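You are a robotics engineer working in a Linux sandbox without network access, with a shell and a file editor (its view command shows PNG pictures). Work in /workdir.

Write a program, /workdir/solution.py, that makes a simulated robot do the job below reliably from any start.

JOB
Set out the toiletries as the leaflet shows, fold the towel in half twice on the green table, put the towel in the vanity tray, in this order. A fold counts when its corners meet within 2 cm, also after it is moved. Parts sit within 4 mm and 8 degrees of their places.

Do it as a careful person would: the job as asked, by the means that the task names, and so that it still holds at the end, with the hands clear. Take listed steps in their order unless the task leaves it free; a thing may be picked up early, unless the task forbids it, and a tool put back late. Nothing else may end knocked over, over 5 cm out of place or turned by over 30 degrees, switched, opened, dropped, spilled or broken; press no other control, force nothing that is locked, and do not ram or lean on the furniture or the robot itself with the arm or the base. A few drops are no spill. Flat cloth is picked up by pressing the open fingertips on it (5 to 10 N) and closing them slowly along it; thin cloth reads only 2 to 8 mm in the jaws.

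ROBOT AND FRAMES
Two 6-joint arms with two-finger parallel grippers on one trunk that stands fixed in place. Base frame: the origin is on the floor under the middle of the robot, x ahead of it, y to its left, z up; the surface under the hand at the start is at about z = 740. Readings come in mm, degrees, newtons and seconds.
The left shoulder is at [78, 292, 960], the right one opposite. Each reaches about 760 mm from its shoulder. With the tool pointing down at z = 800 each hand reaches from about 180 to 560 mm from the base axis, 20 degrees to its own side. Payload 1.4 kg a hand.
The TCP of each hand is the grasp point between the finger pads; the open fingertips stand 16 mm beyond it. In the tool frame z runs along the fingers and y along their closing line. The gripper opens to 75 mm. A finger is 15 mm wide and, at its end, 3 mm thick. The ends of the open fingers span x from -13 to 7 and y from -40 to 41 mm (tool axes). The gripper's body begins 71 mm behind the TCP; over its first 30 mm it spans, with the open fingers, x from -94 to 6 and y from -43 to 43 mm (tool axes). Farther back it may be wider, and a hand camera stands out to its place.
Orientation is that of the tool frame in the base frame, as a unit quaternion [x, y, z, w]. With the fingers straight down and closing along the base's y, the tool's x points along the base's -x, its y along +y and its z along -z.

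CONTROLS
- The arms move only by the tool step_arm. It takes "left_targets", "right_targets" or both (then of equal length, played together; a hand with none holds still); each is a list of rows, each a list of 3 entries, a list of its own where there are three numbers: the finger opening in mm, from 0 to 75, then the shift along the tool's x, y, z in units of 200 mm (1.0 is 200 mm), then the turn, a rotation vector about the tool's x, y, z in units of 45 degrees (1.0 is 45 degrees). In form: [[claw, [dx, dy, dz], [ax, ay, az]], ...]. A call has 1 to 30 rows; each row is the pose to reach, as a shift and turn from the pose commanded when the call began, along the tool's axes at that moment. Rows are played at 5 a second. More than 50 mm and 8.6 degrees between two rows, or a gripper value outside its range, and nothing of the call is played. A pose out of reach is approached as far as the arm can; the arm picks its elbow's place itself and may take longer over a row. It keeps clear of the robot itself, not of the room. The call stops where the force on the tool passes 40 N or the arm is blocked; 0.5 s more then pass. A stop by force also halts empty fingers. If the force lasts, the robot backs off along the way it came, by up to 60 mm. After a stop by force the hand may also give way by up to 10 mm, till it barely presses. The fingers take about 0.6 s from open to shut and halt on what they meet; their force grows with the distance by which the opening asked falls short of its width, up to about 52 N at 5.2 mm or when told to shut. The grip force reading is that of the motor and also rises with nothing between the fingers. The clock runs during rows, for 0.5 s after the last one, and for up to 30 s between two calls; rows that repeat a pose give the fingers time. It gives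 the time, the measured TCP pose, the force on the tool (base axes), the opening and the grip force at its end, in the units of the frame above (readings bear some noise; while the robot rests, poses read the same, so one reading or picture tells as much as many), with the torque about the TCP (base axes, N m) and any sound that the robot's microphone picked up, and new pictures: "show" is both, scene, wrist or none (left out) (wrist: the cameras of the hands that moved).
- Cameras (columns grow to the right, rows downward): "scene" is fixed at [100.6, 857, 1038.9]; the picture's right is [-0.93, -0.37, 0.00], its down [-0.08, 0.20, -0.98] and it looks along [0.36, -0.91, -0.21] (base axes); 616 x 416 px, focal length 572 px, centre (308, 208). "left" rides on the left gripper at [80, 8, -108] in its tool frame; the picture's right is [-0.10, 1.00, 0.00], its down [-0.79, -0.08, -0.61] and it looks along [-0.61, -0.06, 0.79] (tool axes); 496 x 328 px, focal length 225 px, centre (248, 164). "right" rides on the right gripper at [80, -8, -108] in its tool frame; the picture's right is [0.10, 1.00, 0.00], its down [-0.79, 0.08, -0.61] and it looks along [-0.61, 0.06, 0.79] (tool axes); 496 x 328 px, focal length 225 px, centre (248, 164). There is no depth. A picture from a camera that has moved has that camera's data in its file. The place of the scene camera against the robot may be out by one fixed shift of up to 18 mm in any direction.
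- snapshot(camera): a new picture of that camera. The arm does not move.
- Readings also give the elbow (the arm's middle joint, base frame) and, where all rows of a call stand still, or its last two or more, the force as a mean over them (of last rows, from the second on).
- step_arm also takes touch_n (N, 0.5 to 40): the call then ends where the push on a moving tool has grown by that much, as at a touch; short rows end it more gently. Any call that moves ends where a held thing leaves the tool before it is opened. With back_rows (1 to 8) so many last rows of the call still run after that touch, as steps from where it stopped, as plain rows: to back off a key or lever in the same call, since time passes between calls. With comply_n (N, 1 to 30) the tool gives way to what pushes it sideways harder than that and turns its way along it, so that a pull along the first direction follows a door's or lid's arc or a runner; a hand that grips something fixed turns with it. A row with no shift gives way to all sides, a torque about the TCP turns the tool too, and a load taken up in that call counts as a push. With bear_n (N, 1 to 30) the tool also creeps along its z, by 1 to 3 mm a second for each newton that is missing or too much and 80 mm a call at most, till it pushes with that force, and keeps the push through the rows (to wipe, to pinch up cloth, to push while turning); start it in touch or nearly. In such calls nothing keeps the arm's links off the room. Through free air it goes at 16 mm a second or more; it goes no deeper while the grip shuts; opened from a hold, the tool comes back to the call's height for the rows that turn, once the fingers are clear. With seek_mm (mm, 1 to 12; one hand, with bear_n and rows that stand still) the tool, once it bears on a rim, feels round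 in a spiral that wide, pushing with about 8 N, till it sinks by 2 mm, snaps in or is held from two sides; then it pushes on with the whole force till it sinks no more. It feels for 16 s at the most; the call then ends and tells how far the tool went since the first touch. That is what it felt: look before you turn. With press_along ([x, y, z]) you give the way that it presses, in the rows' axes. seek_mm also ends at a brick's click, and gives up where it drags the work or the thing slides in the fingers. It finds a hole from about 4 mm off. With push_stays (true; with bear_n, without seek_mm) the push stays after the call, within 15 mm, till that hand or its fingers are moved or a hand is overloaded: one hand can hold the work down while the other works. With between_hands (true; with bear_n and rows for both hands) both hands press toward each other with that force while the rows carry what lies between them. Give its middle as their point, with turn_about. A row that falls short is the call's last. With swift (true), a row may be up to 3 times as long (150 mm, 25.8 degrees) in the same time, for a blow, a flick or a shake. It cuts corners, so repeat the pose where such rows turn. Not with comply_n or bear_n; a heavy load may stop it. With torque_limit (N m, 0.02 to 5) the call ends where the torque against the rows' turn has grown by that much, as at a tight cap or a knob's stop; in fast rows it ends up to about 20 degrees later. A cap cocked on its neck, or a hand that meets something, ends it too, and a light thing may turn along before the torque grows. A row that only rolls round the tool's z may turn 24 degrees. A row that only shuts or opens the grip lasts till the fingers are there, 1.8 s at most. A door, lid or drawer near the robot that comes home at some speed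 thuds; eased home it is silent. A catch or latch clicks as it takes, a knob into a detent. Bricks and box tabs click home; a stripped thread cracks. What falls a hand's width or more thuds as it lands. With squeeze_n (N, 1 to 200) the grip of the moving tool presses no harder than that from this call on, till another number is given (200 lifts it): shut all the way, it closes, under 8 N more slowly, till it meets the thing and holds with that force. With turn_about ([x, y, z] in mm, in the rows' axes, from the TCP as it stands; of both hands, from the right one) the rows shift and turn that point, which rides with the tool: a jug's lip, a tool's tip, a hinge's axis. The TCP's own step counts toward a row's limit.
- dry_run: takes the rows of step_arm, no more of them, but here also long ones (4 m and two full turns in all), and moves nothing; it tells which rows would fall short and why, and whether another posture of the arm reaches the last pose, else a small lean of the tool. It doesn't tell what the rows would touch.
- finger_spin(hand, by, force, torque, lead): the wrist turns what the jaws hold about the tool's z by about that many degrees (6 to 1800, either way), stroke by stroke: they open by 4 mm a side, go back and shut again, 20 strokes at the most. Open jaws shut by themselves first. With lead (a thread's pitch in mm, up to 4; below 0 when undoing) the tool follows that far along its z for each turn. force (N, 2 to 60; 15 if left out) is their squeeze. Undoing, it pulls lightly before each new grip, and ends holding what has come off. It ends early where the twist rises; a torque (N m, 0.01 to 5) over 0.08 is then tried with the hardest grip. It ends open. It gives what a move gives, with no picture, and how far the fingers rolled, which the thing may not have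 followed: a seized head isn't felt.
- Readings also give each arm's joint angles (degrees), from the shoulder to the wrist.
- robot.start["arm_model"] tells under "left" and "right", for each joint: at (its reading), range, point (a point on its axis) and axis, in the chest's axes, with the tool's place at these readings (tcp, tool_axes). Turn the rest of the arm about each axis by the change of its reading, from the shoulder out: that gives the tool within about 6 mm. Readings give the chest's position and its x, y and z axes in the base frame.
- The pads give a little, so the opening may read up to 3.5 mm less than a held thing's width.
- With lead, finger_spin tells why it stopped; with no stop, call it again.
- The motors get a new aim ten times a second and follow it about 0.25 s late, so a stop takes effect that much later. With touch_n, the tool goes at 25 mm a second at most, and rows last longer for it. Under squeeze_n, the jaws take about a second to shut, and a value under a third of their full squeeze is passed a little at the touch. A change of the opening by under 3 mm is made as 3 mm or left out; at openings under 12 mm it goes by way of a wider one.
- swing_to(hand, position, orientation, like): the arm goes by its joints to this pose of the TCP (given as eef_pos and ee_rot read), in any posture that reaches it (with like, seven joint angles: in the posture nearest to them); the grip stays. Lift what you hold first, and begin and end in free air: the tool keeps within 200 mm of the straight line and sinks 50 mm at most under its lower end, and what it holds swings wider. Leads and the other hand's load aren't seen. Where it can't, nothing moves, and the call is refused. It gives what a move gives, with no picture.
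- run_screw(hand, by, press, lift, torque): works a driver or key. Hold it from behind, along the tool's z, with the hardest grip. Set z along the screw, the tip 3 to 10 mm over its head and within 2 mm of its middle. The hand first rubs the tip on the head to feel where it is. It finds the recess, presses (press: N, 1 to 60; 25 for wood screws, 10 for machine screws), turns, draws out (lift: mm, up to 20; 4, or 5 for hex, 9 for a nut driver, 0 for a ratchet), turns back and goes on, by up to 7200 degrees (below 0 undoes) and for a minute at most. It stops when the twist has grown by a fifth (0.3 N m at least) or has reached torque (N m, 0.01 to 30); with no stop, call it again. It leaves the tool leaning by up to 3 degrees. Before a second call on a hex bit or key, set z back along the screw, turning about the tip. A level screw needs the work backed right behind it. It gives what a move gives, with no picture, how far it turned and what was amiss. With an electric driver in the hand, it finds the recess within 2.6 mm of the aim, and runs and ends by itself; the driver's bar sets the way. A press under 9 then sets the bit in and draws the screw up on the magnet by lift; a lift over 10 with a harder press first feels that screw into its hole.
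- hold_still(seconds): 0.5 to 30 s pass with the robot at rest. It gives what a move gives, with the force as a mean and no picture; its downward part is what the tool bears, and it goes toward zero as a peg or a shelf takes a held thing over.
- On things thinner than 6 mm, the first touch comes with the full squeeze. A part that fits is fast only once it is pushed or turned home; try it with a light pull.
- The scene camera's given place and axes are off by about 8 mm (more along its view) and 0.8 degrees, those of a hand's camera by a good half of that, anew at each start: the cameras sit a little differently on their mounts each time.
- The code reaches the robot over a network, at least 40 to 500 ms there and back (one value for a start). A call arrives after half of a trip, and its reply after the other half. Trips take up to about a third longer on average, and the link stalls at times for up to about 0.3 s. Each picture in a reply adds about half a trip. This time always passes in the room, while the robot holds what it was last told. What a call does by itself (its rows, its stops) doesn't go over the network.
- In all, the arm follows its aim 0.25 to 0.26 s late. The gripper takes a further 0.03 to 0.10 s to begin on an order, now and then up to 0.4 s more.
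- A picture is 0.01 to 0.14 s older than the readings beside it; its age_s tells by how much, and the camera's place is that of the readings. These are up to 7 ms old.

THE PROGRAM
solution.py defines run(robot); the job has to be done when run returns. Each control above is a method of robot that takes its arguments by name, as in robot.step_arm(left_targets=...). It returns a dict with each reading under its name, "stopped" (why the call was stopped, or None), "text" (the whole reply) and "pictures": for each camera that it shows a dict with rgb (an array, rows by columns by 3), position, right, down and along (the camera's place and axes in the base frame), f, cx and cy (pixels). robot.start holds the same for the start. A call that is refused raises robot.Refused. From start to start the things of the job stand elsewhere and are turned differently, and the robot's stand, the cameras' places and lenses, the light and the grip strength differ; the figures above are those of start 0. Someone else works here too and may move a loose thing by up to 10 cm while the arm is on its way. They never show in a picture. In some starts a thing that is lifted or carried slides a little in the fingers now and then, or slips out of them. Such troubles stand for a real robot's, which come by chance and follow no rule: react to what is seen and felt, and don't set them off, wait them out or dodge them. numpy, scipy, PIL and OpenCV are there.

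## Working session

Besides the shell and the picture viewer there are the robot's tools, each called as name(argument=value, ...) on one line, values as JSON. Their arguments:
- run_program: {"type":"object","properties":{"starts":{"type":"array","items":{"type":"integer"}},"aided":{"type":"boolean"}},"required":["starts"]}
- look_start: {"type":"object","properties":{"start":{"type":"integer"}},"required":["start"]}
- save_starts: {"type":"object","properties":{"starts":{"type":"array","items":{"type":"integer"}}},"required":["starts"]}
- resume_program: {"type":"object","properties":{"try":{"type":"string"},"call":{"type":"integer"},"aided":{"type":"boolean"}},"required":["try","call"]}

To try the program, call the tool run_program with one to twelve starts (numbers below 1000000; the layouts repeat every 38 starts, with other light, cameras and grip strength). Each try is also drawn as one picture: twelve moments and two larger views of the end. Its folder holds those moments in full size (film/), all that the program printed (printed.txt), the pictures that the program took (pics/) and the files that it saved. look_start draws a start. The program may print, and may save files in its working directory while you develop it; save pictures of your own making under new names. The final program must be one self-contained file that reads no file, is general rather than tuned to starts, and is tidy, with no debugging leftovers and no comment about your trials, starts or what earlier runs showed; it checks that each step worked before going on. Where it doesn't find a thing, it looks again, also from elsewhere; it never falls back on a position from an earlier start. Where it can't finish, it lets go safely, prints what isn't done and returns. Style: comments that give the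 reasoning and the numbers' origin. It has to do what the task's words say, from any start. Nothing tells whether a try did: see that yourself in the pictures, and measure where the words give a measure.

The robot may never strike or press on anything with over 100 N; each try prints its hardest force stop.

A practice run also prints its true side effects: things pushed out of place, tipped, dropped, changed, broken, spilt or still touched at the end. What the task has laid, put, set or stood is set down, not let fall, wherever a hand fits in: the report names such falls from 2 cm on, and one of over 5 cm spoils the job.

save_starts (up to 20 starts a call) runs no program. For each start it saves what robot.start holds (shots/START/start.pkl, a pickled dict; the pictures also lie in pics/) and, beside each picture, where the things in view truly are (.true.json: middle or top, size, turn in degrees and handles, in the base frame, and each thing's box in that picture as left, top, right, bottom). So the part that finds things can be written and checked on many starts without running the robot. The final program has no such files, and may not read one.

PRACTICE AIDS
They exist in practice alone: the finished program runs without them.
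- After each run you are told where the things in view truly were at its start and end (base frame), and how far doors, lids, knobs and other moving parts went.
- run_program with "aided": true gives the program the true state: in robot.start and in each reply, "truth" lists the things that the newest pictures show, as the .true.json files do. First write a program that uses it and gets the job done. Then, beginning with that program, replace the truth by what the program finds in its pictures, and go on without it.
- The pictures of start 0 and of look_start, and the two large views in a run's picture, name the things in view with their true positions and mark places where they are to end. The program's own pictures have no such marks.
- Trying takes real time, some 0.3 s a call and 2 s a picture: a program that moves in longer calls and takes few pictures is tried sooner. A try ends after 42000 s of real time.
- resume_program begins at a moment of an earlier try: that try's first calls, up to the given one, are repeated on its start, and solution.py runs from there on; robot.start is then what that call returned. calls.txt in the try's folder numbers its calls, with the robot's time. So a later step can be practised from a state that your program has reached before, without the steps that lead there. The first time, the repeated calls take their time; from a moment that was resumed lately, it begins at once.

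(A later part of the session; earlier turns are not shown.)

```bash
cd /workdir && ls && wc -l src/*.py && cat src/00_head.py src/10_arm.py
```

```text
both.py
build.py
col0.py
col1.py
col2.py
dr0.py
ed.py
exp
fr0.pkl
fr0.py
fr1.py
fr2.py
it0.py
it1.pkl
it1.py
it2.py
it3.py
it4.pkl
it4.py
it5.py
it6.py
it7.py
kin.py
ks.py
lay.py
mont.py
nf.sh
pics
pl0.py
pl1.py
rm0.py
rp.py
runs
shots
shots.py
solution.py
src
st0.py
start0
summ.py
t1.py
tip0.py
tip1.py
tr0.py
tr1.pkl
tr1.py
tr2.pkl
tr2.py
tr3.py
tr4.py
v
   90 src/00_head.py
  306 src/10_arm.py
   86 src/20_view.py
  285 src/30_tray.py
  167 src/40_room.py
  156 src/50_items.py
  305 src/55_setout.py
  192 src/60_towel.py
  132 src/dev.py
 1719 total
"""Set out the toiletries, fold the towel twice and lay it in the vanity tray.

Lengths are in mm and angles in degrees, in the base frame unless said otherwise.
"""
import cv2
import numpy as np
from scipy import ndimage
from scipy.spatial.transform import Rotation

TABLE_Z = 740.0
UP = np.array([0.0, 0.0, 1.0])
OPEN = 75.0
TIP = 16.0  # the fingertips stand this far beyond the TCP


class Failure(Exception):
    """A step did not work."""


class Slipped(Failure):
    """The hand has lost what it held."""


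# ---------------------------------------------------------------- geometry

def turn(degrees):
    """Rotation matrices for rotation vectors."""
    return Rotation.from_rotvec(np.radians(degrees)).as_matrix()


def turn_of(matrix):
    """Rotation vectors for rotation matrices."""
    return np.degrees(Rotation.from_matrix(matrix).as_rotvec())


def tool(yaw, pitch=0.0, roll=0.0):
    """Tool axes. With no pitch the fingers point down and the camera looks
    toward `yaw`; pitch swings the fingertips out that way."""
    angles = np.stack(np.broadcast_arrays(yaw, -np.asarray(pitch), roll), -1)
    return Rotation.from_euler("ZYX", angles, degrees=True).as_matrix() @ np.diag([-1.0, 1.0, -1.0])


def align(a, b):
    """The smallest rotation that turns the unit vector a into b."""
    axis = np.cross(a, b)
    return turn(unit(axis) * np.degrees(np.arctan2(norm(axis), np.dot(a, b))))


def heading(yaw):
    """Level unit vectors."""
    yaw = np.radians(yaw)
    return np.stack([np.cos(yaw), np.sin(yaw), 0 * yaw], -1)


def bearing(v):
    return np.degrees(np.arctan2(v[..., 1], v[..., 0]))


def wrap(angle, period=360.0):
    return (angle + period / 2) % period - period / 2


def norm(v):
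    return np.linalg.norm(v, axis=-1)


def unit(v):
    return v / (norm(v)[..., None] + 1e-9)


def at(xy, z):
    """The given points, moved to height z."""
    xy = np.asarray(xy, float)[..., :2]
    return np.concatenate([xy, np.broadcast_to(z, xy.shape[:-1])[..., None]], -1)


def grid(*axes):
    return np.stack(np.meshgrid(*axes, indexing="ij"), -1)


def between(rows, places):
    """Rows read off at fractional places."""
    return np.stack([np.interp(places, np.arange(len(rows)), column) for column in np.transpose(rows)], -1)


def apply(R, v):
    """R @ v for stacks of matrices and vectors."""
    return np.einsum("...ij,...j->...i", R, v)


# ---------------------------------------------------------------- the arms

# A joint trails its command by this much, as friction holds it against its soft drive.
DRAG = np.array([0.26, 0.72, 0.55, 0.48, 0.38, 0.33])
# The drives' stiffness, N mm per degree.
STIFFNESS = np.array([1300.0, 1300.0, 1300.0, 250.0, 250.0, 250.0])
# Half the play between motor and link. Gravity takes it up in the three pitch joints.
PLAY = np.array([0.12, 0.0, 0.0, 0.0, 0.08, 0.0])
# Hand drawn in before its own shoulder, fingers down, high over the table.
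PARKED = np.array([0.0, 2.0, 98.0, 80.0, 90.0, 0.0])
# What the arm's controller keeps the hand out of: a column under each shoulder, and the plate
# that both stand on (its upper front corner).
COLUMN_RADIUS, COLUMN_TOP, PLINTH = 70.0, 960.0, np.array([163.0, 425.0, 858.0])
# The corners of the open fingertips that stand highest in a hand picture (tool axes).
TIP_MARKS = np.array([[7.0, -39.25, 14.0], [7.0, 39.25, 14.0]])


class Arm:
    """Kinematics of one arm, as read and as calibrated, and its present state."""

    def __init__(self, name, start):
        model, picture = start["arm_model"][name], start["pictures"][name]
        chest, axes = np.array(start["chest position"]), np.array(start["chest axes"])
        self.name = name
        self.joints = [i for i, axis in enumerate(model["axis"]) if np.any(axis)]
        self.q0 = np.array(model["at"])[self.joints]
        self.low, self.high = np.array(model["range"])[self.joints].T
        self.points = np.array(model["point"])[self.joints] @ axes + chest
        self.axes = unit(np.array(model["axis"])[self.joints] @ axes)
        self.p0 = np.array(model["tcp"]) @ axes + chest
        self.R0 = turn(turn_of((np.array(model["tool_axes"]) @ axes).T))
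        self.eye = self.R0.T @ (picture["position"] - self.p0)
        self.eye_axes = self.R0.T @ camera_axes(picture)
        self.base = self.points[0]
        # Joint offsets (6), shift of the whole arm (3), the camera's turn (3) and shift (3) on its mount.
        self.errors = np.zeros(15)
        self.q = self.q0.copy()
        self.command = self.q0.copy()
        self.slack = np.zeros(6)
        self.gap = self.opening = OPEN  # as asked and as read
        self.force = np.zeros(3)
        self.white = table_colour(picture["rgb"])

    def chain(self, q):
        """TCP, tool axes, joint points and joint axes for rows of joint angles."""
        q = np.atleast_2d(q)
        R, t, points, axes = np.tile(np.eye(3), (len(q), 1, 1)), 0.0, [], []
        for i in range(6):
            points.append(R @ self.points[i] + t)
            axes.append(R @ self.axes[i])
            R = R @ turn(np.outer(q[:, i] - self.q0[i], self.axes[i]))
            t = points[i] - R @ self.points[i]
        return R @ self.p0 + t, R @ self.R0, np.stack(points, 1), np.stack(axes, 1)

    def jacobian(self, q):
        """Shift of the TCP and turn of the tool per degree of each joint."""
        p, _, points, axes = self.chain(q)
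        return np.concatenate([np.radians(np.cross(axes, p[:, None] - points)), axes], 2).transpose(0, 2, 1)

    def lean(self, q):
        """What to add to the commands for each newton that the hand is to press down."""
        return -np.degrees(self.jacobian(q)[:, 2]) / STIFFNESS

    def pose(self, q=None):
        """Where the hand truly is at these motor angles (by default, now)."""
        q = self.q + self.slack if q is None else q
        links = q + self.errors[:6]
        links[..., 1] += 0.25 * np.sin(np.radians(q[..., 1]))  # the arm bends as it leans out
        p, R = self.chain(links)[:2]
        p = p + self.errors[6:9]
        return (p, R) if q.ndim > 1 else (p[0], R[0])

    def mount(self):
        """The camera's true place and axes in the tool frame."""
        return self.eye + self.errors[12:], turn(self.errors[9:12]) @ self.eye_axes

    def camera(self, p, R):
        eye, axes = self.mount()
        return p + R @ eye, R @ axes

    def solve(self, p, R, seed=None, margin=2.0):
        """Motor angles that truly bring the hand to the poses, and whether they do."""
        single = np.ndim(p) == 1 and np.ndim(R) == 2
        n = max(len(np.atleast_2d(p)), R.size // 9)
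        p, R = np.broadcast_to(p, (n, 3)), np.broadcast_to(R, (n, 3, 3))
        if seed is None:
            seed = np.tile([0.0, 25.0, 80.0, 50.0, 90.0, 0.0], (n, 1))
            azimuth = bearing(p + R @ [-44.0, 0.0, -167.0] - self.base)  # of the wrist's middle
            seed[:, 0] = self.axes[0, 2] * azimuth
            seed[:, 5] = self.axes[0, 2] * wrap(azimuth + 90 - bearing(R[:, :, 1]))
        q, miss = self.converge(np.broadcast_to(seed, (n, 6)), p, R, 3.0, margin)
        reached = miss < 0.5
        if not reached.all():  # then the place matters more than the tilt
            q[~reached] = self.converge(q[~reached], p[~reached], R[~reached], 0.3, margin)[0]
        reached &= self.elbow_room(q) > 2 * margin
        return (q[0], reached[0]) if single else (q, reached)

    def elbow_room(self, q):
        """For rows of angles, how far the hand stays from the robot's own body."""
        (p, R), balls = self.chain(q)[:2], hand_balls(60.0)
        centres = p[:, None] + balls[:, :3] @ R.transpose(0, 2, 1)
        column = norm(at(centres - self.base, np.maximum(centres[..., 2] - COLUMN_TOP, 0))) - COLUMN_RADIUS
        plinth = norm(np.maximum(np.maximum(centres, centres * [1, -1, 1]) - PLINTH, 0))
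        return (np.minimum(column, plinth) - balls[:, 3]).min(1)

    def converge(self, q, p, R, mm_per_degree, margin):
        """Damped Newton steps within the joints' ranges. Returns the angles and what they miss by."""
        weight = np.repeat([1, mm_per_degree], 3)
        low, high = self.low + margin, self.high - margin
        low[2] = 20 + margin  # the elbow is straight at 14 degrees
        for _ in range(14):
            now_p, now_R = self.pose(q)
            miss = np.c_[p - now_p, turn_of(R @ now_R.transpose(0, 2, 1))] * weight
            if np.abs(miss).max() < 0.01:
                break
            J = self.jacobian(q + self.errors[:6]) * weight[:, None]
            for _ in range(2):  # the second time without the joints that push against their stops
                Jt = J.transpose(0, 2, 1)
                step = np.linalg.solve(Jt @ J + 0.02 * np.eye(6), Jt @ miss[..., None])[..., 0]
                J = J * ~(((q <= low) & (step < 0)) | ((q >= high) & (step > 0)))[:, None]
            q = np.clip(q + step / np.maximum(1, np.abs(step).max(1, keepdims=True) / 25), low, high)
        return np.array(q), norm(miss)

    def read(self, reply):
        """Take over a reply. Joints are read to 0.1 degrees, a millimetre at the
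        hand; the finer reading of the TCP sharpens them."""
        q = np.array(reply[self.name + "_joint angles"])[self.joints]
        J = self.jacobian(q)[0, :3]
        miss = reply[self.name + "_eef_pos"] - self.chain(q)[0][0]
        self.follow(q + np.linalg.solve(J.T @ J + 10 * np.eye(6), J.T @ miss))
        self.opening = reply[self.name + "_finger_gap"]
        self.force = np.array(reply[self.name + "_wrist_force"])

    def follow(self, q):
        self.slack = np.clip(self.slack - (q - self.q), -PLAY, PLAY)
        self.q = q


def hand_balls(gap):
    """Balls (x, y, z, radius in tool axes) that fill out the fingers, the gripper and its camera."""
    finger = [(0, 2, 10, 6), (0, 4, -5, 7), (-14, 4, -5, 7), (-3, 7, -24, 11), (-26, 7, -24, 11),
              (-8, 11, -50, 16), (-40, 10, -52, 16), (-78, 8, -62, 16)]
    balls = [(x, side * (gap / 2 + y), z, r) for x, y, z, r in finger for side in (-1, 1)]
    balls += [(x, y, -84, 22) for x in (-16, -44, -74) for y in (-24, 24)]
    balls += [(-44, 0, -130, 38), (-44, 0, -185, 38), (-100, 0, -185, 48),
              (10, 0, -120, 10), (35, 0, -120, 10), (60, 0, -120, 10), (88, 0, -118, 17)]
    return np.array(balls, float)


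class Body:
    """Moves the arms and takes their pictures."""

    def __init__(self, robot):
        self.robot = robot
        self.left, self.right = self.arms = [Arm(name, robot.start) for name in ("left", "right")]

    def call(self, control, **arguments):
        reply = getattr(self.robot, control)(**arguments)
        for arm in self.arms:
            arm.read(reply)
        return reply

    def anchor(self, arm):
        """Rows count from the commanded pose, which no reading gives. Command the present pose
        outright, so that it is known from here on."""
        p, R = self.chain_pose(arm)
        like = np.zeros(7)
        like[arm.joints] = arm.command = arm.q.copy()
        try:
            self.call("swing_to", hand=arm.name, position=p.tolist(),
                      orientation=Rotation.from_matrix(R).as_quat().tolist(), like=like.tolist())
        except self.robot.Refused as refusal:  #dbg
            note("anchor refused", refusal)  #dbg
        except self.robot.Refused:
            pass  # the reading is then the best guess

    @staticmethod
    def chain_pose(arm):
        p, R = arm.chain(arm.q)[:2]
        return p[0], R[0]

    def play(self, tracks, **options):
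        """Send rows of commanded joint angles and openings, {arm: (angles, gaps)}."""
        tracks = split_long_rows(tracks)
        for first in range(0, max(len(angles) for angles, _ in tracks.values()), 30):
            targets = {}
            for arm, (angles, gaps) in tracks.items():
                angles, gaps = angles[first:first + 30], gaps[first:first + 30]
                p, R = arm.chain(np.r_[[arm.command], angles])[:2]
                shifts, turns = (p[1:] - p[0]) @ R[0] / 200, turn_of(R[0].T @ R[1:]) / 45
                targets[arm.name + "_targets"] = [[float(np.clip(g, 0, OPEN)), s.tolist(), t.tolist()]
                                                  for g, s, t in zip(gaps, shifts, turns)]
            reply = self.call("step_arm", **targets, **options)
            for arm, (angles, _) in tracks.items():
                arm.command, arm.gap = angles[:first + 30][-1], targets[arm.name + "_targets"][-1][0]
            if reply["stopped"]:
                note("STOPPED", reply["stopped"])  #dbg
                for arm in tracks:
                    self.anchor(arm)
                raise (Slipped if "left the tool" in reply["stopped"] else Failure)(reply["stopped"])
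            for arm in tracks:
                if arm.name + " hand out of reach" in reply["text"]:
                    short = norm(arm.pose(arm.command)[0] - arm.pose()[0])
                    self.anchor(arm)
                    if short > 15:
                        raise Failure("the %s arm did not get to its goal" % arm.name)

    def track(self, tracks, press=0.0, **options):
        """Lead the joints along rows of angles, commanding each ahead by its drag."""
        commands = {}
        for arm, (angles, gaps) in tracks.items():
            lead, leads = np.clip(arm.command - arm.q, -DRAG, DRAG), []
            for q in angles:
                lead = np.clip(lead + 12 * (q - arm.q), -DRAG, DRAG)
                leads.append(lead)
                arm.follow(q)
            commands[arm] = (angles + leads + press * arm.lean(angles), gaps)
        self.play(commands, **options)

    def move_all(self, paths, speed=150.0, **options):
        """Move hands together in straight lines through {arm: [(p, R) or (p, R, gap), ...]}."""
        knots, spans = {}, 1e-3
        for arm, path in paths.items():
            p, R = (np.array([now] + [knot[i] for knot in path]) for i, now in enumerate(arm.pose()))
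            gaps = [arm.gap]
            for knot in path:
                gaps.append(knot[2] if len(knot) > 2 else gaps[-1])
            turns = turn_of(R[1:] @ R[:-1].transpose(0, 2, 1))
            knots[arm] = p, R, turns, gaps
            spans = np.maximum(spans, np.maximum(norm(np.diff(p, axis=0)) / speed, norm(turns) / 30))
        share = timing(spans)
        leg = np.minimum(share.astype(int), len(spans) - 1)
        part = (share - leg)[:, None]
        tracks = {}
        for arm, (p, R, turns, gaps) in knots.items():
            angles, reached = arm.solve(p[leg] + part * (p[leg + 1] - p[leg]), turn(part * turns[leg]) @ R[leg], arm.q)
            if norm(arm.pose(angles)[0] - p[leg] - part * (p[leg + 1] - p[leg])).max() > 2: note("unreached rows", arm.name, int((~reached).sum()), len(reached), p[-1])  #dbg
            tracks[arm] = angles, np.interp(share, np.arange(len(gaps)), gaps)
        self.track(tracks, **options)

    def move(self, arm, *path, **options):
        self.move_all({arm: path}, **options)

    def swing(self, goals, speed=190.0):
        """Move by the joints to {arm: angles}, or through rows of them. That stays in reach all the way."""
        stops, spans = {arm: np.vstack([arm.q, q]) for arm, q in goals.items()}, 1e-3
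        for arm, q in stops.items():
            p, R = arm.pose(between(q, np.linspace(0, len(q) - 1, 10 * len(q) - 9)))
            steps = np.maximum(norm(np.diff(p, axis=0)) / speed, norm(turn_of(R[1:] @ R[:-1].transpose(0, 2, 1))) / 32)
            spans = np.maximum(spans, 10 * steps.reshape(-1, 10).max(1))
        self.track({arm: (between(q, timing(spans)), arm.gap) for arm, q in stops.items()})

    def nudge(self, arm, tip, goal):
        """A small step of a point of the tool toward a goal. Any joint that turns back sticks and then jumps, so
        only the shoulder and the wrist are used: on the way down they keep their direction."""
        (p, R), J, fine = arm.pose(), arm.jacobian(arm.q)[0], [1, 3, 4]
        step, lead = np.zeros(6), arm.command - arm.q
        step[fine] = np.linalg.solve((J[:3] + np.radians(np.cross(J[3:].T, R @ tip)).T)[:, fine], goal - p - R @ tip)
        pull = np.sign(step) * np.clip(np.sign(step) * lead, 0.7 * DRAG, 1.3 * DRAG)
        lead = np.where(np.abs(step) > 0.09, step + pull, np.clip(lead, -0.5 * DRAG, 0.5 * DRAG))
        self.play({arm: ((arm.q + lead)[None], arm.gap)})
        p, R = arm.pose()
        return p + R @ tip

    def lower(self, arm, tip, goal):
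        """Let a point of the tool down to a goal, in steps so short that the soft arm presses with 3 N at most.
        Returns where the point has got to."""
        step = np.clip(-2.5 * arm.jacobian(arm.q)[0, 2] @ arm.lean(arm.q)[0], 4, 9)
        halts, point = 0, arm.pose()[0] + arm.pose()[1] @ tip
        while halts < 2 and point[2] > goal[2] + 0.5:
            before, point = point, self.nudge(arm, tip, at(goal, max(point[2] - step, goal[2] - 2.5)))
            halts += point[2] > before[2] - 1.2
            note("    lower", point - goal)  #dbg
        return point

    def grip(self, arm, gap, rows=1, press=0.0, **options):
        """Work the fingers, over that many rows, with the arm at rest or first made to press down (N)."""
        gaps = np.r_[[arm.gap] * (2 if press else 0), np.linspace(arm.gap, gap, rows + 1)[1:]]
        leans = np.outer(np.linspace(0.7, 1, len(gaps)), press * arm.lean(arm.q))
        self.play({arm: (arm.command + leans, gaps)}, **options)

    def look(self, arm):
        self.call("hold_still", seconds=0.5)  # a picture is older than its pose, so the arm must be at rest
        return View(arm, self.robot.snapshot(camera=arm.name)["pictures"][arm.name])


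def split_long_rows(tracks):
    """Put in rows wherever a step would come near the limit of 50 mm and 8.6 degrees."""
    rows, parts = {}, 1
    for arm, (angles, gaps) in tracks.items():
        rows[arm] = np.c_[np.r_[[arm.command], angles], np.r_[arm.gap, np.broadcast_to(gaps, len(angles))]]
        p, R = arm.chain(rows[arm][:, :6])[:2]
        sizes = np.maximum(norm(np.diff(p, axis=0)) / 48, norm(turn_of(R[1:] @ R[:-1].transpose(0, 2, 1))) / 7.6)
        parts = np.maximum(parts, np.ceil(sizes).astype(int))
    for arm, r in rows.items():
        rows[arm] = np.concatenate([np.linspace(a, b, n + 1)[1:] for a, b, n in zip(r, r[1:], parts)])
    return {arm: (r[:, :6], r[:, 6]) for arm, r in rows.items()}


def timing(spans):
    """How far along legs of these durations (s) each row is, easing in and out over two rows."""
    ends = np.r_[0, np.cumsum(spans)]
    steps = np.convolve(np.ones(int(np.ceil(5 * ends[-1]))), [1, 2, 1])
    return np.interp(np.cumsum(steps) / steps.sum() * ends[-1], ends, np.arange(len(ends)))
```

```bash
cd /workdir && cat src/50_items.py src/55_setout.py
```

```text
# ---------------------------------------------------------------- seeing the toiletries

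# Colours as (View.red, View.blue). A pixel belongs to the nearest.
PALETTE = [("table", 0.0, 0.0), ("cream", 0.27, 0.01), ("grey", 0.17, 0.14), ("wood", 0.47, -0.3), ("wood", 0.6, -0.5),
           ("lotion", 0.42, 0.12), ("mouthwash", -0.25, 0.3), ("bath gel", 0.7, -0.7),
           ("dental kit", -0.17, -0.12), ("soap", 0.3, -0.18)]
SURE = 0.3  # the least score of a true match


def colour_mask(view, name):
    distances = [np.hypot(view.red - red, view.blue - blue) for _, red, blue in PALETTE]
    return view.free & np.array([entry[0] == name for entry in PALETTE])[np.argmin(distances, 0)]


class Item:
    """One of the toiletries. Its own frame has the origin in the middle of its foot, with z up."""

    round, yaws = True, [0]
    leeway = 5.0  # seen this near to its seat, it can only be in the well

    def __init__(self, name, seat):
        self.name, self.seat = name, seat
        self.height, self.radius = 2 * self.half[2], self.half[0] if self.round else norm(self.half[:2])
        self.foot, self.axes = None, np.eye(3)

    def edges(self, eye):
        """Points on the edges that show from `eye` (own frame), and the edges' directions there."""
        out = heading(np.arange(0, 360, 12.0))
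        points, ways = [], []
        for z, radius in self.rings:
            shows = (out @ eye > radius) | (self.height - 2 < z < eye[2]) | (eye[2] < z < 2)
            points.append(at(radius * out[shows], z))
            ways.append(np.cross(UP, out[shows]))
        for low, high, radius in self.walls:
            spread = np.degrees(np.arccos(min(1, radius / norm(eye[:2]))))
            for side in heading(bearing(eye) + np.array([-spread, spread])):
                heights = np.arange(low + 2, high, 3 / max(norm(unit(eye)[:2]), 0.05))
                points.append(radius * side + np.outer(heights, UP))
                ways.append(np.outer(1 + 0 * heights, UP))
        return np.concatenate(points), np.concatenate(ways)

    def balls(self, foot, axes):
        heights = np.linspace(10, self.height - 10, int(self.height // 15))
        return np.c_[foot + np.outer(heights, axes[:, 2]), [self.radius + 1.5] * len(heights)]

    def fit(self, views, foot, axes, doubt, rounds=9, by_colour=0.7):
        """Lay the item's edges on those in the views, from a guess that may be off by `doubt`: three shifts and
        three turns, or rows of such that go together. Each round draws poses about the best of the round before.
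        Returns a score, the foot and the axes."""
        masks = [colour_mask(view, self.name) for view in views]
        middle, random = self.height / 2 * UP, np.random.default_rng(0)
        doubt = np.diag(doubt) if np.ndim(doubt) == 1 else np.array(doubt)
        mean, spread = np.zeros(len(doubt)), np.eye(len(doubt))
        for _ in range(rounds):
            draws = np.r_[[mean], random.multivariate_normal(mean, spread, 160)]
            R = turn(draws @ doubt[:, 3:]) @ axes
            p = foot + axes @ middle + draws @ doubt[:, :3] - R @ middle
            edge, edge_count, colour, colour_count = 0, 10, 0, 1
            for view, mask in zip(views, masks):
                points, ways = self.edges((view.eye - p[0]) @ R[0])
                pixels = view.project(p[:, None] + points @ R.transpose(0, 2, 1))
                across = unit(view.project(p[0] + (points + ways) @ R[0].T) - pixels[0])[:, ::-1] * [1, -1]
                across *= np.clip(0.7 * pixels.std(0).mean(), 1, 4)
                shows = np.minimum(pick(view.free, pixels[0] + 2 * across), pick(view.free, pixels[0] - 2 * across)) > 0.9
                one, other = (cv2.remap(view.rgb, (pixels + side * across).astype(np.float32), None, cv2.INTER_LINEAR,
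                                        borderMode=cv2.BORDER_REPLICATE) for side in (-1, 1))
                contrast = norm(one - other) / (norm(one + other) / 2 + 25)
                edge, edge_count = edge + (contrast / (contrast + 0.2)) @ shows, edge_count + shows.sum()
                spots = view.project(p[:, None] + self.coloured @ R.transpose(0, 2, 1))
                colour, colour_count = colour + pick(mask, spots).sum(1), colour_count + pick(view.free, spots[0]).sum()
            score = edge / edge_count * (1 - by_colour * (1 - colour / colour_count))
            best = draws[np.argsort(score * (1 - 0.003 * (draws ** 2).sum(1)))[-16:]]
            mean, spread = best.mean(0), 0.15 * spread + (best - mean).T @ (best - mean) / len(best)
        self.parts = edge[0] / edge_count, colour[0] / colour_count  #dbg
        return score[0], p[0], R[0]

    def showing(self, views, foot, axes):
        """The views that would show the item in this pose, nearest first."""
        views = [view for view in views if view.sample(view.free, foot + self.coloured @ axes.T).min() > 0.9]
        return sorted(views, key=lambda view: norm(view.eye - foot))

    def candidates(self, room, views, points):
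        """The few places on the table from which these points (offsets) best cover the item's colour."""
        cells = at(room.chart.cells, TABLE_Z)
        level = cells + points[:, 2].max() * UP
        votes = sum(view.sample(colour_mask(view, self.name), level) for view in views)
        votes = ndimage.gaussian_filter(votes / (1 + sum(view.sample(view.free, level) for view in views)), 0.7)
        votes = np.mean([room.chart.read(votes, cells + point) for point in points], 0) * (room.table > 0)
        peaks = (votes == ndimage.maximum_filter(votes, 7)) & (votes > max(0.15, 0.6 * votes.max()))
        return cells[peaks][np.argsort(-votes[peaks])[:5]]

    def find(self, room, views, sure=1.35 * SURE):
        """Search the views for the item, standing or else lying. True if it shows."""
        standing = [turn(yaw * UP) for yaw in self.yaws]
        lying = [turn(yaw * UP) @ turn([0, 90, 0]) for yaw in range(0, 360, 30)] if self.height > 40 else []
        for attitudes in (standing, lying):
            found = []
            for axes in attitudes:
                lift = self.half[0] * (1 - axes[2, 2]) * UP
                for place in self.candidates(room, views, self.coloured @ axes.T + lift):
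                    foot = at(place, room.tray.ground(place)) + lift
                    near = self.showing(views, foot, axes)[:3]
                    if len(near) > 1:
                        found.append((*self.fit(near, foot, axes, [4, 4, 4, 3, 3, 15], 6), near))
            if found:
                _, foot, axes, near = max(found, key=lambda result: result[0])
                score, foot, axes = self.fit(near, foot, axes, [2, 2, 3, 3, 3, 5])
                note("find", self.name, "%.2f" % score, np.array(self.parts), foot, axes[:, 2], np.sort([f[0] for f in found])[::-1][:7])  #dbg
                if score > sure and self.rest(room.tray, near, foot, axes):
                    return True
        return False

    def rest(self, tray, views, foot, axes):
        """Take over a pose, refined in the knowledge that a thing which nearly stands on the ground does stand."""
        if axes[2, 2] > 0.97 and abs(foot[2] - tray.ground(foot)) < (12 if tray.ground(foot) == TABLE_Z else 4):
            middle = foot + self.height / 2 * axes[:, 2]
            foot, axes = at(middle, tray.ground(foot)), turn(bearing(axes[:, 0]) * UP)
        score, foot, axes = self.fit(views, foot, axes, [5, 5, 0.3, 0, 0, 4], 11)
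        note("rest", self.name, "%.2f" % score, np.array(self.parts), foot, "off truth", off_truth(tray, self, foot, axes))  #dbg
        if score > SURE:
            self.foot, self.axes = foot, axes
        return score > SURE


class Bottle(Item):
    half, hold = np.array([15.0, 15.0, 39.0]), 50.0
    rings = [(0, 15), (20, 15), (51, 15), (56.5, 15), (62.5, 11.3), (77.5, 11.4)]  # foot, label, shoulder, cap
    walls = [(0, 56, 15), (62, 78, 11.3)]
    coloured = grid([-6, 6], [-6, 6], [65, 74]).reshape(-1, 3)


class Soap(Item):
    half, hold = np.array([23.0, 23.0, 10.0]), 15.0
    leeway = 3.2  # its well is shallow, so it may rest on the rim close by
    rings = [(1, 23), (19, 23), (20.3, 12.3)]  # foot, top, label
    walls = [(0, 20, 23)]
    coloured = at(17.5 * heading(np.arange(0, 360, 36)), 20)


class Carton(Item):
    half, hold = np.array([11.0, 17.0, 45.0]), 66.0
    round, yaws = False, [0, 45, 90, 135]
    coloured = grid([-6, 6], [-12, 12], [50, 85]).reshape(-1, 3)

    def edges(self, eye):
        points, ways = [], []
        for way, one, other in (np.roll(np.eye(3), i, 0) for i in range(3)):
            for faces in ([one, other], [one, -other], [-one, other], [-one, -other]):
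                middle = self.half * (UP + sum(faces))
                if (faces @ (eye - middle)).max() > 0:
                    count = int(self.half @ way / 1.5 * norm(np.cross(way, unit(eye - middle)))) + 1
                    points.append(middle + np.outer(np.linspace(-0.9, 0.9, count), way * self.half))
                    ways.append([way] * count)
        return np.concatenate(points), np.concatenate(ways)


# ---------------------------------------------------------------- setting out the toiletries

PAD = np.array([0.0, 0.0, 10.0])  # the point between the pads that is put on an item's axis (tool axes)
PITCHES, SPINS = np.arange(-45, 61, 5.0), np.arange(0, 360, 15.0)
GRASPS = np.array([tool(SPINS, pitch) for pitch in PITCHES])
SQUEEZE = 22.0  # keeps an item from swivelling between the pads, and does not dent the carton


class Toiletries:
    """Puts the five items into their wells, in the leaflet's order."""

    def __init__(self, room, views):
        self.room, self.body = room, room.body
        leaflet = [(Bottle, "lotion"), (Bottle, "mouthwash"), (Bottle, "bath gel"), (Carton, "dental kit"), (Soap, "soap")]
        self.items = [kind(name, seat) for (kind, name), seat in zip(leaflet, SEATS)]
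        missing = [item for item in self.items if not item.find(room, views)]
        self.chart_items()
        for item in missing:
            self.search(item)

    def chart_items(self):
        self.room.things = {item.name: item.balls(item.foot, item.axes) for item in self.items if item.foot is not None}

    def search(self, item, views=()):
        """Look where the item was last, and then all over the table, until it shows."""
        room, views = self.room, list(views)
        spots = list(room.tray.to_room(at([[-120, 0], [-100, -220], [-100, 230], [60, -60], [-60, 450]], TABLE_Z)))
        if item.foot is not None:
            spots = [at(item.foot, TABLE_Z)] + sorted(spots, key=lambda spot: norm(spot - item.foot))
        for spot in spots:
            views += room.look(spot)
            if item.find(room, views):
                break
        else:
            if not item.find(room, views, SURE):
                raise Failure("the %s was not found" % item.name)
        self.chart_items()

    def take_stock(self, doubted):
        """Look afresh at the tray and find these items. Returns all that are not in their wells."""
        room = self.room
        views = room.look(room.tray.to_room([-65, -45, TRAY_TOP]))
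        room.follow_tray(views)
        for item in [item for item in doubted if not self.at_well(item, views, room.tray.to_room(item.seat))]:
            self.search(item, views)
        self.chart_items()
        return [item for item in self.items
                if norm(item.foot - room.tray.to_room(item.seat)) > item.leeway or item.axes[2, 2] < 0.99]

    def at_well(self, item, views, seat, sure=SURE):
        """Whether the item shows at its well, seated or leaning on the rim."""
        tray = self.room.tray
        score, foot, axes = item.fit(views, seat, tray.axes, [2, 2, 0.3, 0, 0, 4])
        note("at well", item.name, "%.2f" % score, np.array(item.parts), foot - seat, "truth", -off_truth(tray, item, tray.to_room(item.seat), tray.axes))  #dbg
        if score > sure and norm(foot - seat) < item.leeway:
            item.foot, item.axes = tray.to_room(item.seat), tray.axes
            return True
        if len(views) < 2:
            return False
        score, foot, axes = item.fit(views, foot + 3 * UP, axes, [4, 4, 4, 10, 10, 6], 14)
        note("   leaning %.2f" % score, foot - seat, axes[:, 2])  #dbg
        if score > 1.3 * SURE:
            item.foot, item.axes = foot, axes
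        return score > 1.3 * SURE

    def grasp(self, item, foot, axes, grasps):
        """Hand poses for grasps given in the item's frame."""
        R = axes @ grasps
        p = foot + item.hold * axes[:, 2] - R @ PAD
        lowest = (p[..., 2:] + R[..., 2, :] @ np.array([[7, 0, TIP], [-13, 0, TIP]]).T).min(-1)
        # The fingertips stay off the ground, and off the part of the item that goes into the well.
        floor = self.room.tray.ground(foot + item.hold * axes[:, 2]) + 1 + (TRAY_TOP - item.seat[2] + 2) * max(axes[2, 2], 0)
        return p + np.maximum(floor - lowest, 0)[..., None] * UP, R

    def costs(self, arm, item, foot, axes):
        """What each grasp costs on the item in this pose; infinite where it is not possible."""
        p, R = self.grasp(item, foot, axes, GRASPS)
        aside = np.abs(wrap(bearing(R[..., 1]) - 90 - bearing(p - arm.base)))
        slant = np.degrees(np.arccos(np.clip(-R[..., 2, 2], -1, 1)))
        uneven = np.abs(R[..., 2, 1])  # how far from level the fingers close
        worth = (uneven < 0.15 + 0.3 * axes[2, 2]) & (aside < 110) & (slant < 62) & (norm(p - arm.base) < 760)
        costs = np.full(worth.shape, np.inf)
        if worth.any():
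            clear = self.room.clearance(arm, p[worth], R[worth], 2 * item.half[1] + 18, [item.name, "arms"])
            sight = np.linspace(p[worth] + R[worth] @ arm.eye, foot + 15 * UP, 12)
            hidden = np.clip(8 - self.room.distance(sight, [item.name]).min(0), 0, 20)
            costs[worth] = np.where(clear > 3, 3 * np.maximum(14 - clear, 0) + 3 * hidden, np.inf)
        for lift in (0, 45):
            possible = np.isfinite(costs)
            if possible.any():  # an arm that is nearly straight cannot be placed finely
                q, reached = arm.solve(p[possible] + lift * UP, R[possible], margin=4.0)
                cramped = 0.3 * np.maximum(50 - arm.elbow_room(q), 0)
                costs[possible] += np.where(reached, 0.02 * np.maximum(68 - q[:, 2], 0) ** 2 + cramped, np.inf)
        return costs + 0.3 * slant + 0.002 * aside ** 2 + 40 * uneven

    def plan(self, item):
        """The next move: arm, grasp, and the pose in which to set the item down. That is its well if one grasp
        suits both ends. Else it is a place in the towel's compartment, where the item can be gripped anew."""
        tray = self.room.tray

        def tables(foot, axes):
            return np.array([self.costs(arm, item, foot, axes) for arm in self.body.arms])

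        def link(first, second):
            """Costs over [arm, pitch, spin] and over the item's turn on arrival, in steps of the spins."""
            costs = first[..., None] + np.stack([np.roll(second, -step, 2) for step in range(len(SPINS))], -1)
            return costs if item.round else np.where(SPINS[:, None] % 90 == 0, costs, np.inf)

        seat = tray.to_room(item.seat)
        here, well = tables(item.foot, item.axes), tables(seat, tray.axes)
        fits = np.where(item.round | (SPINS % 180 == 0), 0, np.inf)
        options = [(link(here, well) + fits, seat)]
        if options[0][0].min() > 75:
            for stage in tray.to_room(at(grid([-80, -15, 50], [-15, 75]).reshape(-1, 2), TRAY_FLOOR)):
                staged = tables(stage, tray.axes)
                onward = [(link(np.roll(staged, -step, 2), well) + fits).min() for step in range(len(SPINS))]
                options.append((link(here, staged) + onward + 30, stage))
        costs, goal = min(options, key=lambda option: option[0].min())
        if not np.isfinite(costs.min()):
            raise Failure("the %s cannot be brought to its well" % item.name)
        arm, pitch, spin, step = np.unravel_index(costs.argmin(), costs.shape)
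        note("plan", item.name, self.body.arms[arm].name, "pitch", PITCHES[pitch], "yaws", wrap(SPINS[spin] + bearing(item.axes[:, 0])), wrap(SPINS[spin] + SPINS[step]), "cost", costs.min(), "direct" if goal is seat else tray.to_own(goal))  #dbg
        return self.body.arms[arm], GRASPS[pitch, spin], goal, tray.axes @ turn(SPINS[step] * UP)

    def pick_up(self, arm, item, grasp):
        """Grip the item. Returns its pose in the tool's frame."""
        body, tray = self.body, self.room.tray
        width = 2 * (item.half[0] if item.round else np.abs(grasp[:, 1]) @ item.half)
        p, R = self.grasp(item, item.foot, item.axes, grasp)
        self.room.make_way(arm)
        self.room.travel(arm, at(p, TABLE_Z + 125), R)
        body.grip(arm, width + 18)
        views, axes = [body.look(arm)], item.axes
        if not item.rest(tray, views, item.foot, item.axes):
            raise Failure("the %s is no longer where it was" % item.name)
        p, R = self.grasp(item, item.foot, axes if item.round else item.axes, grasp)
        body.move(arm, (p + 45 * UP, R), (p + 4 * UP, R), speed=90)
        body.nudge(arm, PAD, p + R @ PAD)
        # With a second view from between the fingers, its place against the hand needs no known height.
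        views.append(body.look(arm))
        if np.median(views[1].light[views[1].free]) < 12:  # the camera is right over the robot's own base
            views.pop()
        score, foot, axes = item.fit(views, item.foot, item.axes, [4, 4, 3 * len(views) - 3, 0, 0, 4], 12, by_colour=0)
        note("  near score", item.fit(views[-1:], foot, axes, [1, 1, 1, 0, 0, 1], 4, by_colour=0)[0])  #dbg
        if item.fit(views[-1:], foot, axes, [1, 1, 1, 0, 0, 1], 4, by_colour=0)[0] < SURE:
            raise Failure("the %s is not between the fingers" % item.name)
        body.grip(arm, 0, squeeze_n=SQUEEZE)
        body.grip(arm, 0, rows=2)
        note("gripped", item.name, "%.2f" % score, arm.opening, width, "hand off", (arm.pose()[0] - p) @ R, "item", foot - item.foot)  #dbg
        if not -5 < arm.opening - width < 3:
            raise Failure("the %s was not gripped" % item.name)
        p, R = arm.pose()
        foot, axes = (foot - p) @ R, R.T @ axes
        # The pads centre the item and square it to themselves.
        across = unit(np.array([0, 1, 0]) - axes[1, 2] * axes[:, 2]) if item.round else axes @ np.round(axes[1])
        axes, held = align(across, [0, 1, 0]) @ axes, (foot + item.hold * axes[:, 2]) * [1, 0, 1]
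        return held - item.hold * axes[:, 2], axes

    @staticmethod
    def hand_for(held, foot, R):
        """The hand's pose, near the axes R, that stands the held item at `foot`."""
        R = align(R @ held[1][:, 2], UP) @ R
        return foot - R @ held[0], R

    @staticmethod
    def in_hand(view, item, held):
        """How the item sits in the fingers now. It may have slid down, or swivelled about the pads."""
        p, R = view.arm.pose(view.q)
        foot, axes, pad = p + R @ held[0], R @ held[1], p + R @ PAD
        results = [item.fit([view], foot, axes, [0.8, 0.8, 0.6, 0.5, 0.5, 0.5], by_colour=0)]
        guesses = [(0, 0), (6, 0), (12, 0), (19, 0), (0, -7), (0, 7)]
        for slide, swivel in guesses:
            swung = turn(swivel * R[:, 1])
            results.append(item.fit([view], pad + swung @ (foot - pad) - slide * UP, swung @ axes,
                                    [1.2, 1.2, 2, 0.5, 0.5, 0.5], by_colour=0))
        # One picture can mislead, so a change has to fit it clearly better.
        favour = [1.12] + [0.9 if swivel else 1.0 for _, swivel in guesses]
        best = np.argmax([result[0] for result in results] * np.array(favour))
        note("in hand", np.array([r[0] for r in results]), results[best][1] - foot, np.degrees(results[best][2][:2, 2] - axes[:2, 2]), "SLID" if best else "")  #dbg
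        _, foot, axes = results[best]
        return (foot - p) @ R, R.T @ axes

    def mouth(self, item, views):
        """Where the item's well opens, as this hand must reckon it. A view tells the direction five times
        better than the distance."""
        tray, weights, total = self.room.tray, 0, 0
        for view in views:
            fit = max((TrayFit(view, tray, (20, 12, 8, 6, 4, 2.5, 2)[skip:], trust=0.3) for skip in (0, 2)),
                      key=lambda fit: fit.count)
            point = fit.to_room(at(item.seat, TRAY_TOP))
            note("  mouth", fit.count, fit.wells, fit.fair, point - tray.to_room(at(item.seat, TRAY_TOP)))  #dbg
            if fit.fair:
                weight = np.eye(3) - 0.96 * np.outer(*[unit(point - view.eye)] * 2)
                weights, total = weights + weight, total + weight @ point
        if not np.any(weights):
            raise Failure("the tray is no longer where it was")
        return np.linalg.solve(weights, total)

    def insert(self, arm, item, held, R):
        """Stand the held item in its well. There is 1.4 mm of play, about what the camera and the arm are good for,
        so each touch on the rim rules out one place and the likeliest that is left comes next."""
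        body, depth = self.body, TRAY_TOP - item.seat[2]
        views = [body.look(arm)]
        held = self.in_hand(views[0], item, held)
        body.move(arm, self.hand_for(held, self.mouth(item, views) + 14 * UP, R), speed=50)
        views.append(body.look(arm))
        mouth = self.mouth(item, views)
        offsets = grid(np.arange(-8, 8.1, 0.5), np.arange(-4, 4.1, 0.5)).reshape(-1, 2)
        places = mouth + offsets @ [np.cross(R[:, 1], UP), at(R[:, 1], 0.0)]
        odds = (1 + norm((offsets - [0.8, 0]) / [2.5, 1.3]) ** 2) ** -2
        rim = mouth[2]
        for _ in range(9):
            held = self.in_hand(views[-1], item, held)
            note("  off truth", off_truth(self.room.tray, item, arm.pose()[0] + arm.pose()[1] @ held[0] - mouth + self.room.tray.to_room(at(item.seat, TRAY_TOP)), arm.pose()[1] @ held[1]))  #dbg
            if not item.round:
                R = turn(wrap(self.room.tray.yaw - bearing(R @ held[1][:, 0]), 180) * UP) @ R
            aim = places[odds.argmax()]
            p, R = self.hand_for(held, aim, R)
            body.move(arm, (p + 14 * UP, R), (p + 9 * UP, R), speed=30)
            for height in (5.5, 3.5, 3, 2.5, 2):
                miss = body.nudge(arm, held[0], aim + height * UP) - aim
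                note("    nudge", miss)  #dbg
                if miss[2] < 5 and norm(miss[:2]) < 0.7:
                    break
            note("  try", offsets[odds.argmax()], "J3 %d" % arm.q[2])  #dbg
            foot = body.lower(arm, held[0], aim - depth * UP)
            rim = max(rim, foot[2])
            if foot[2] < min(rim, mouth[2] + 3) - 0.6 * depth:
                return mouth - depth * UP
            odds *= 1 - 0.8 * np.exp(-(norm((places - foot)[:, :2]) / 1.5) ** 4)
            body.move(arm, (p + 14 * UP, R), speed=40)
            views.append(body.look(arm))
        raise Failure("the %s does not go into its well" % item.name)

    def set_down(self, arm, p, R):
        self.body.move(arm, (p + 10 * UP, R), speed=60)
        self.body.lower(arm, PAD, p + R @ PAD - 3 * UP)

    def carry(self, arm, item, held, p, R):
        """Take the held item to a pose, as low as the way allows: it may slip out."""
        heights = max(p[2], self.hand_for(held, (TRAY_TOP + 22) * UP, R)[0][2]) + np.array([0, 30, 60, 85])
        self.room.travel(arm, p, R, heights, ignore=[item.name], load=item.balls(*held))
        if arm.opening < 15:
            raise Slipped("the %s has slipped out" % item.name)

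    def release(self, arm):
        p, R = arm.pose()
        self.body.move(arm, (p, R))  # takes off the pressure, which would push the freed hand down
        self.body.grip(arm, min(arm.opening + 18, OPEN), rows=2)
        self.body.move(arm, (at(p, max(p[2], TABLE_Z + 130)), R), speed=100)

    def bring(self, item):
        """One move of the item. True if it then stands in its well."""
        arm, grasp, goal, axes = self.plan(item)
        to_well = norm(goal - self.room.tray.to_room(item.seat)) < 1
        try:
            held = self.pick_up(arm, item, grasp)
            taken = arm.pose()
            try:
                p, R = self.hand_for(held, at(goal, TRAY_TOP + 28), axes @ grasp)
                self.carry(arm, item, held, p, R)
                if to_well:
                    goal = self.insert(arm, item, held, R)
                else:
                    self.set_down(arm, *self.hand_for(self.in_hand(self.body.look(arm), item, held), goal, R))
            except Failure:
                if arm.opening > 15:  # still in the hand: back to where it stood
                    self.carry(arm, item, held, taken[0] + 25 * UP, taken[1])
                    self.set_down(arm, *taken)
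                raise
        finally:
            self.release(arm)
        item.foot, item.axes = goal, axes
        views = [self.body.look(arm)]
        if to_well:
            stands = self.at_well(item, views, goal, 0.6 * SURE)  # it stands in the hand's shadow
        else:
            stands = item.rest(self.room.tray, views, goal, axes)
        if not stands:
            raise Failure("the %s does not stand where it was put" % item.name)
        self.chart_items()
        return to_well

    def set_out(self, astray=None):
        """Bring the items to their wells, until a look at the tray shows them all there."""
        astray, troubles = list(self.items if astray is None else astray), 0
        for _ in range(30):
            if not astray:
                return
            try:
                if self.bring(astray[0]):
                    astray = astray[1:] or self.take_stock(self.items)
            except Failure as trouble:  #dbg
                note("TROUBLE", trouble)  #dbg
                troubles += 1  #dbg
                if troubles > 8: raise  #dbg
                astray = self.take_stock([item for item in self.items if item not in astray[1:]])  #dbg
            except Failure:
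                troubles += 1
                if troubles > 8:
                    raise
                astray = self.take_stock([item for item in self.items if item not in astray[1:]])
        raise Failure("the %s does not stay in its well" % astray[0].name)
```

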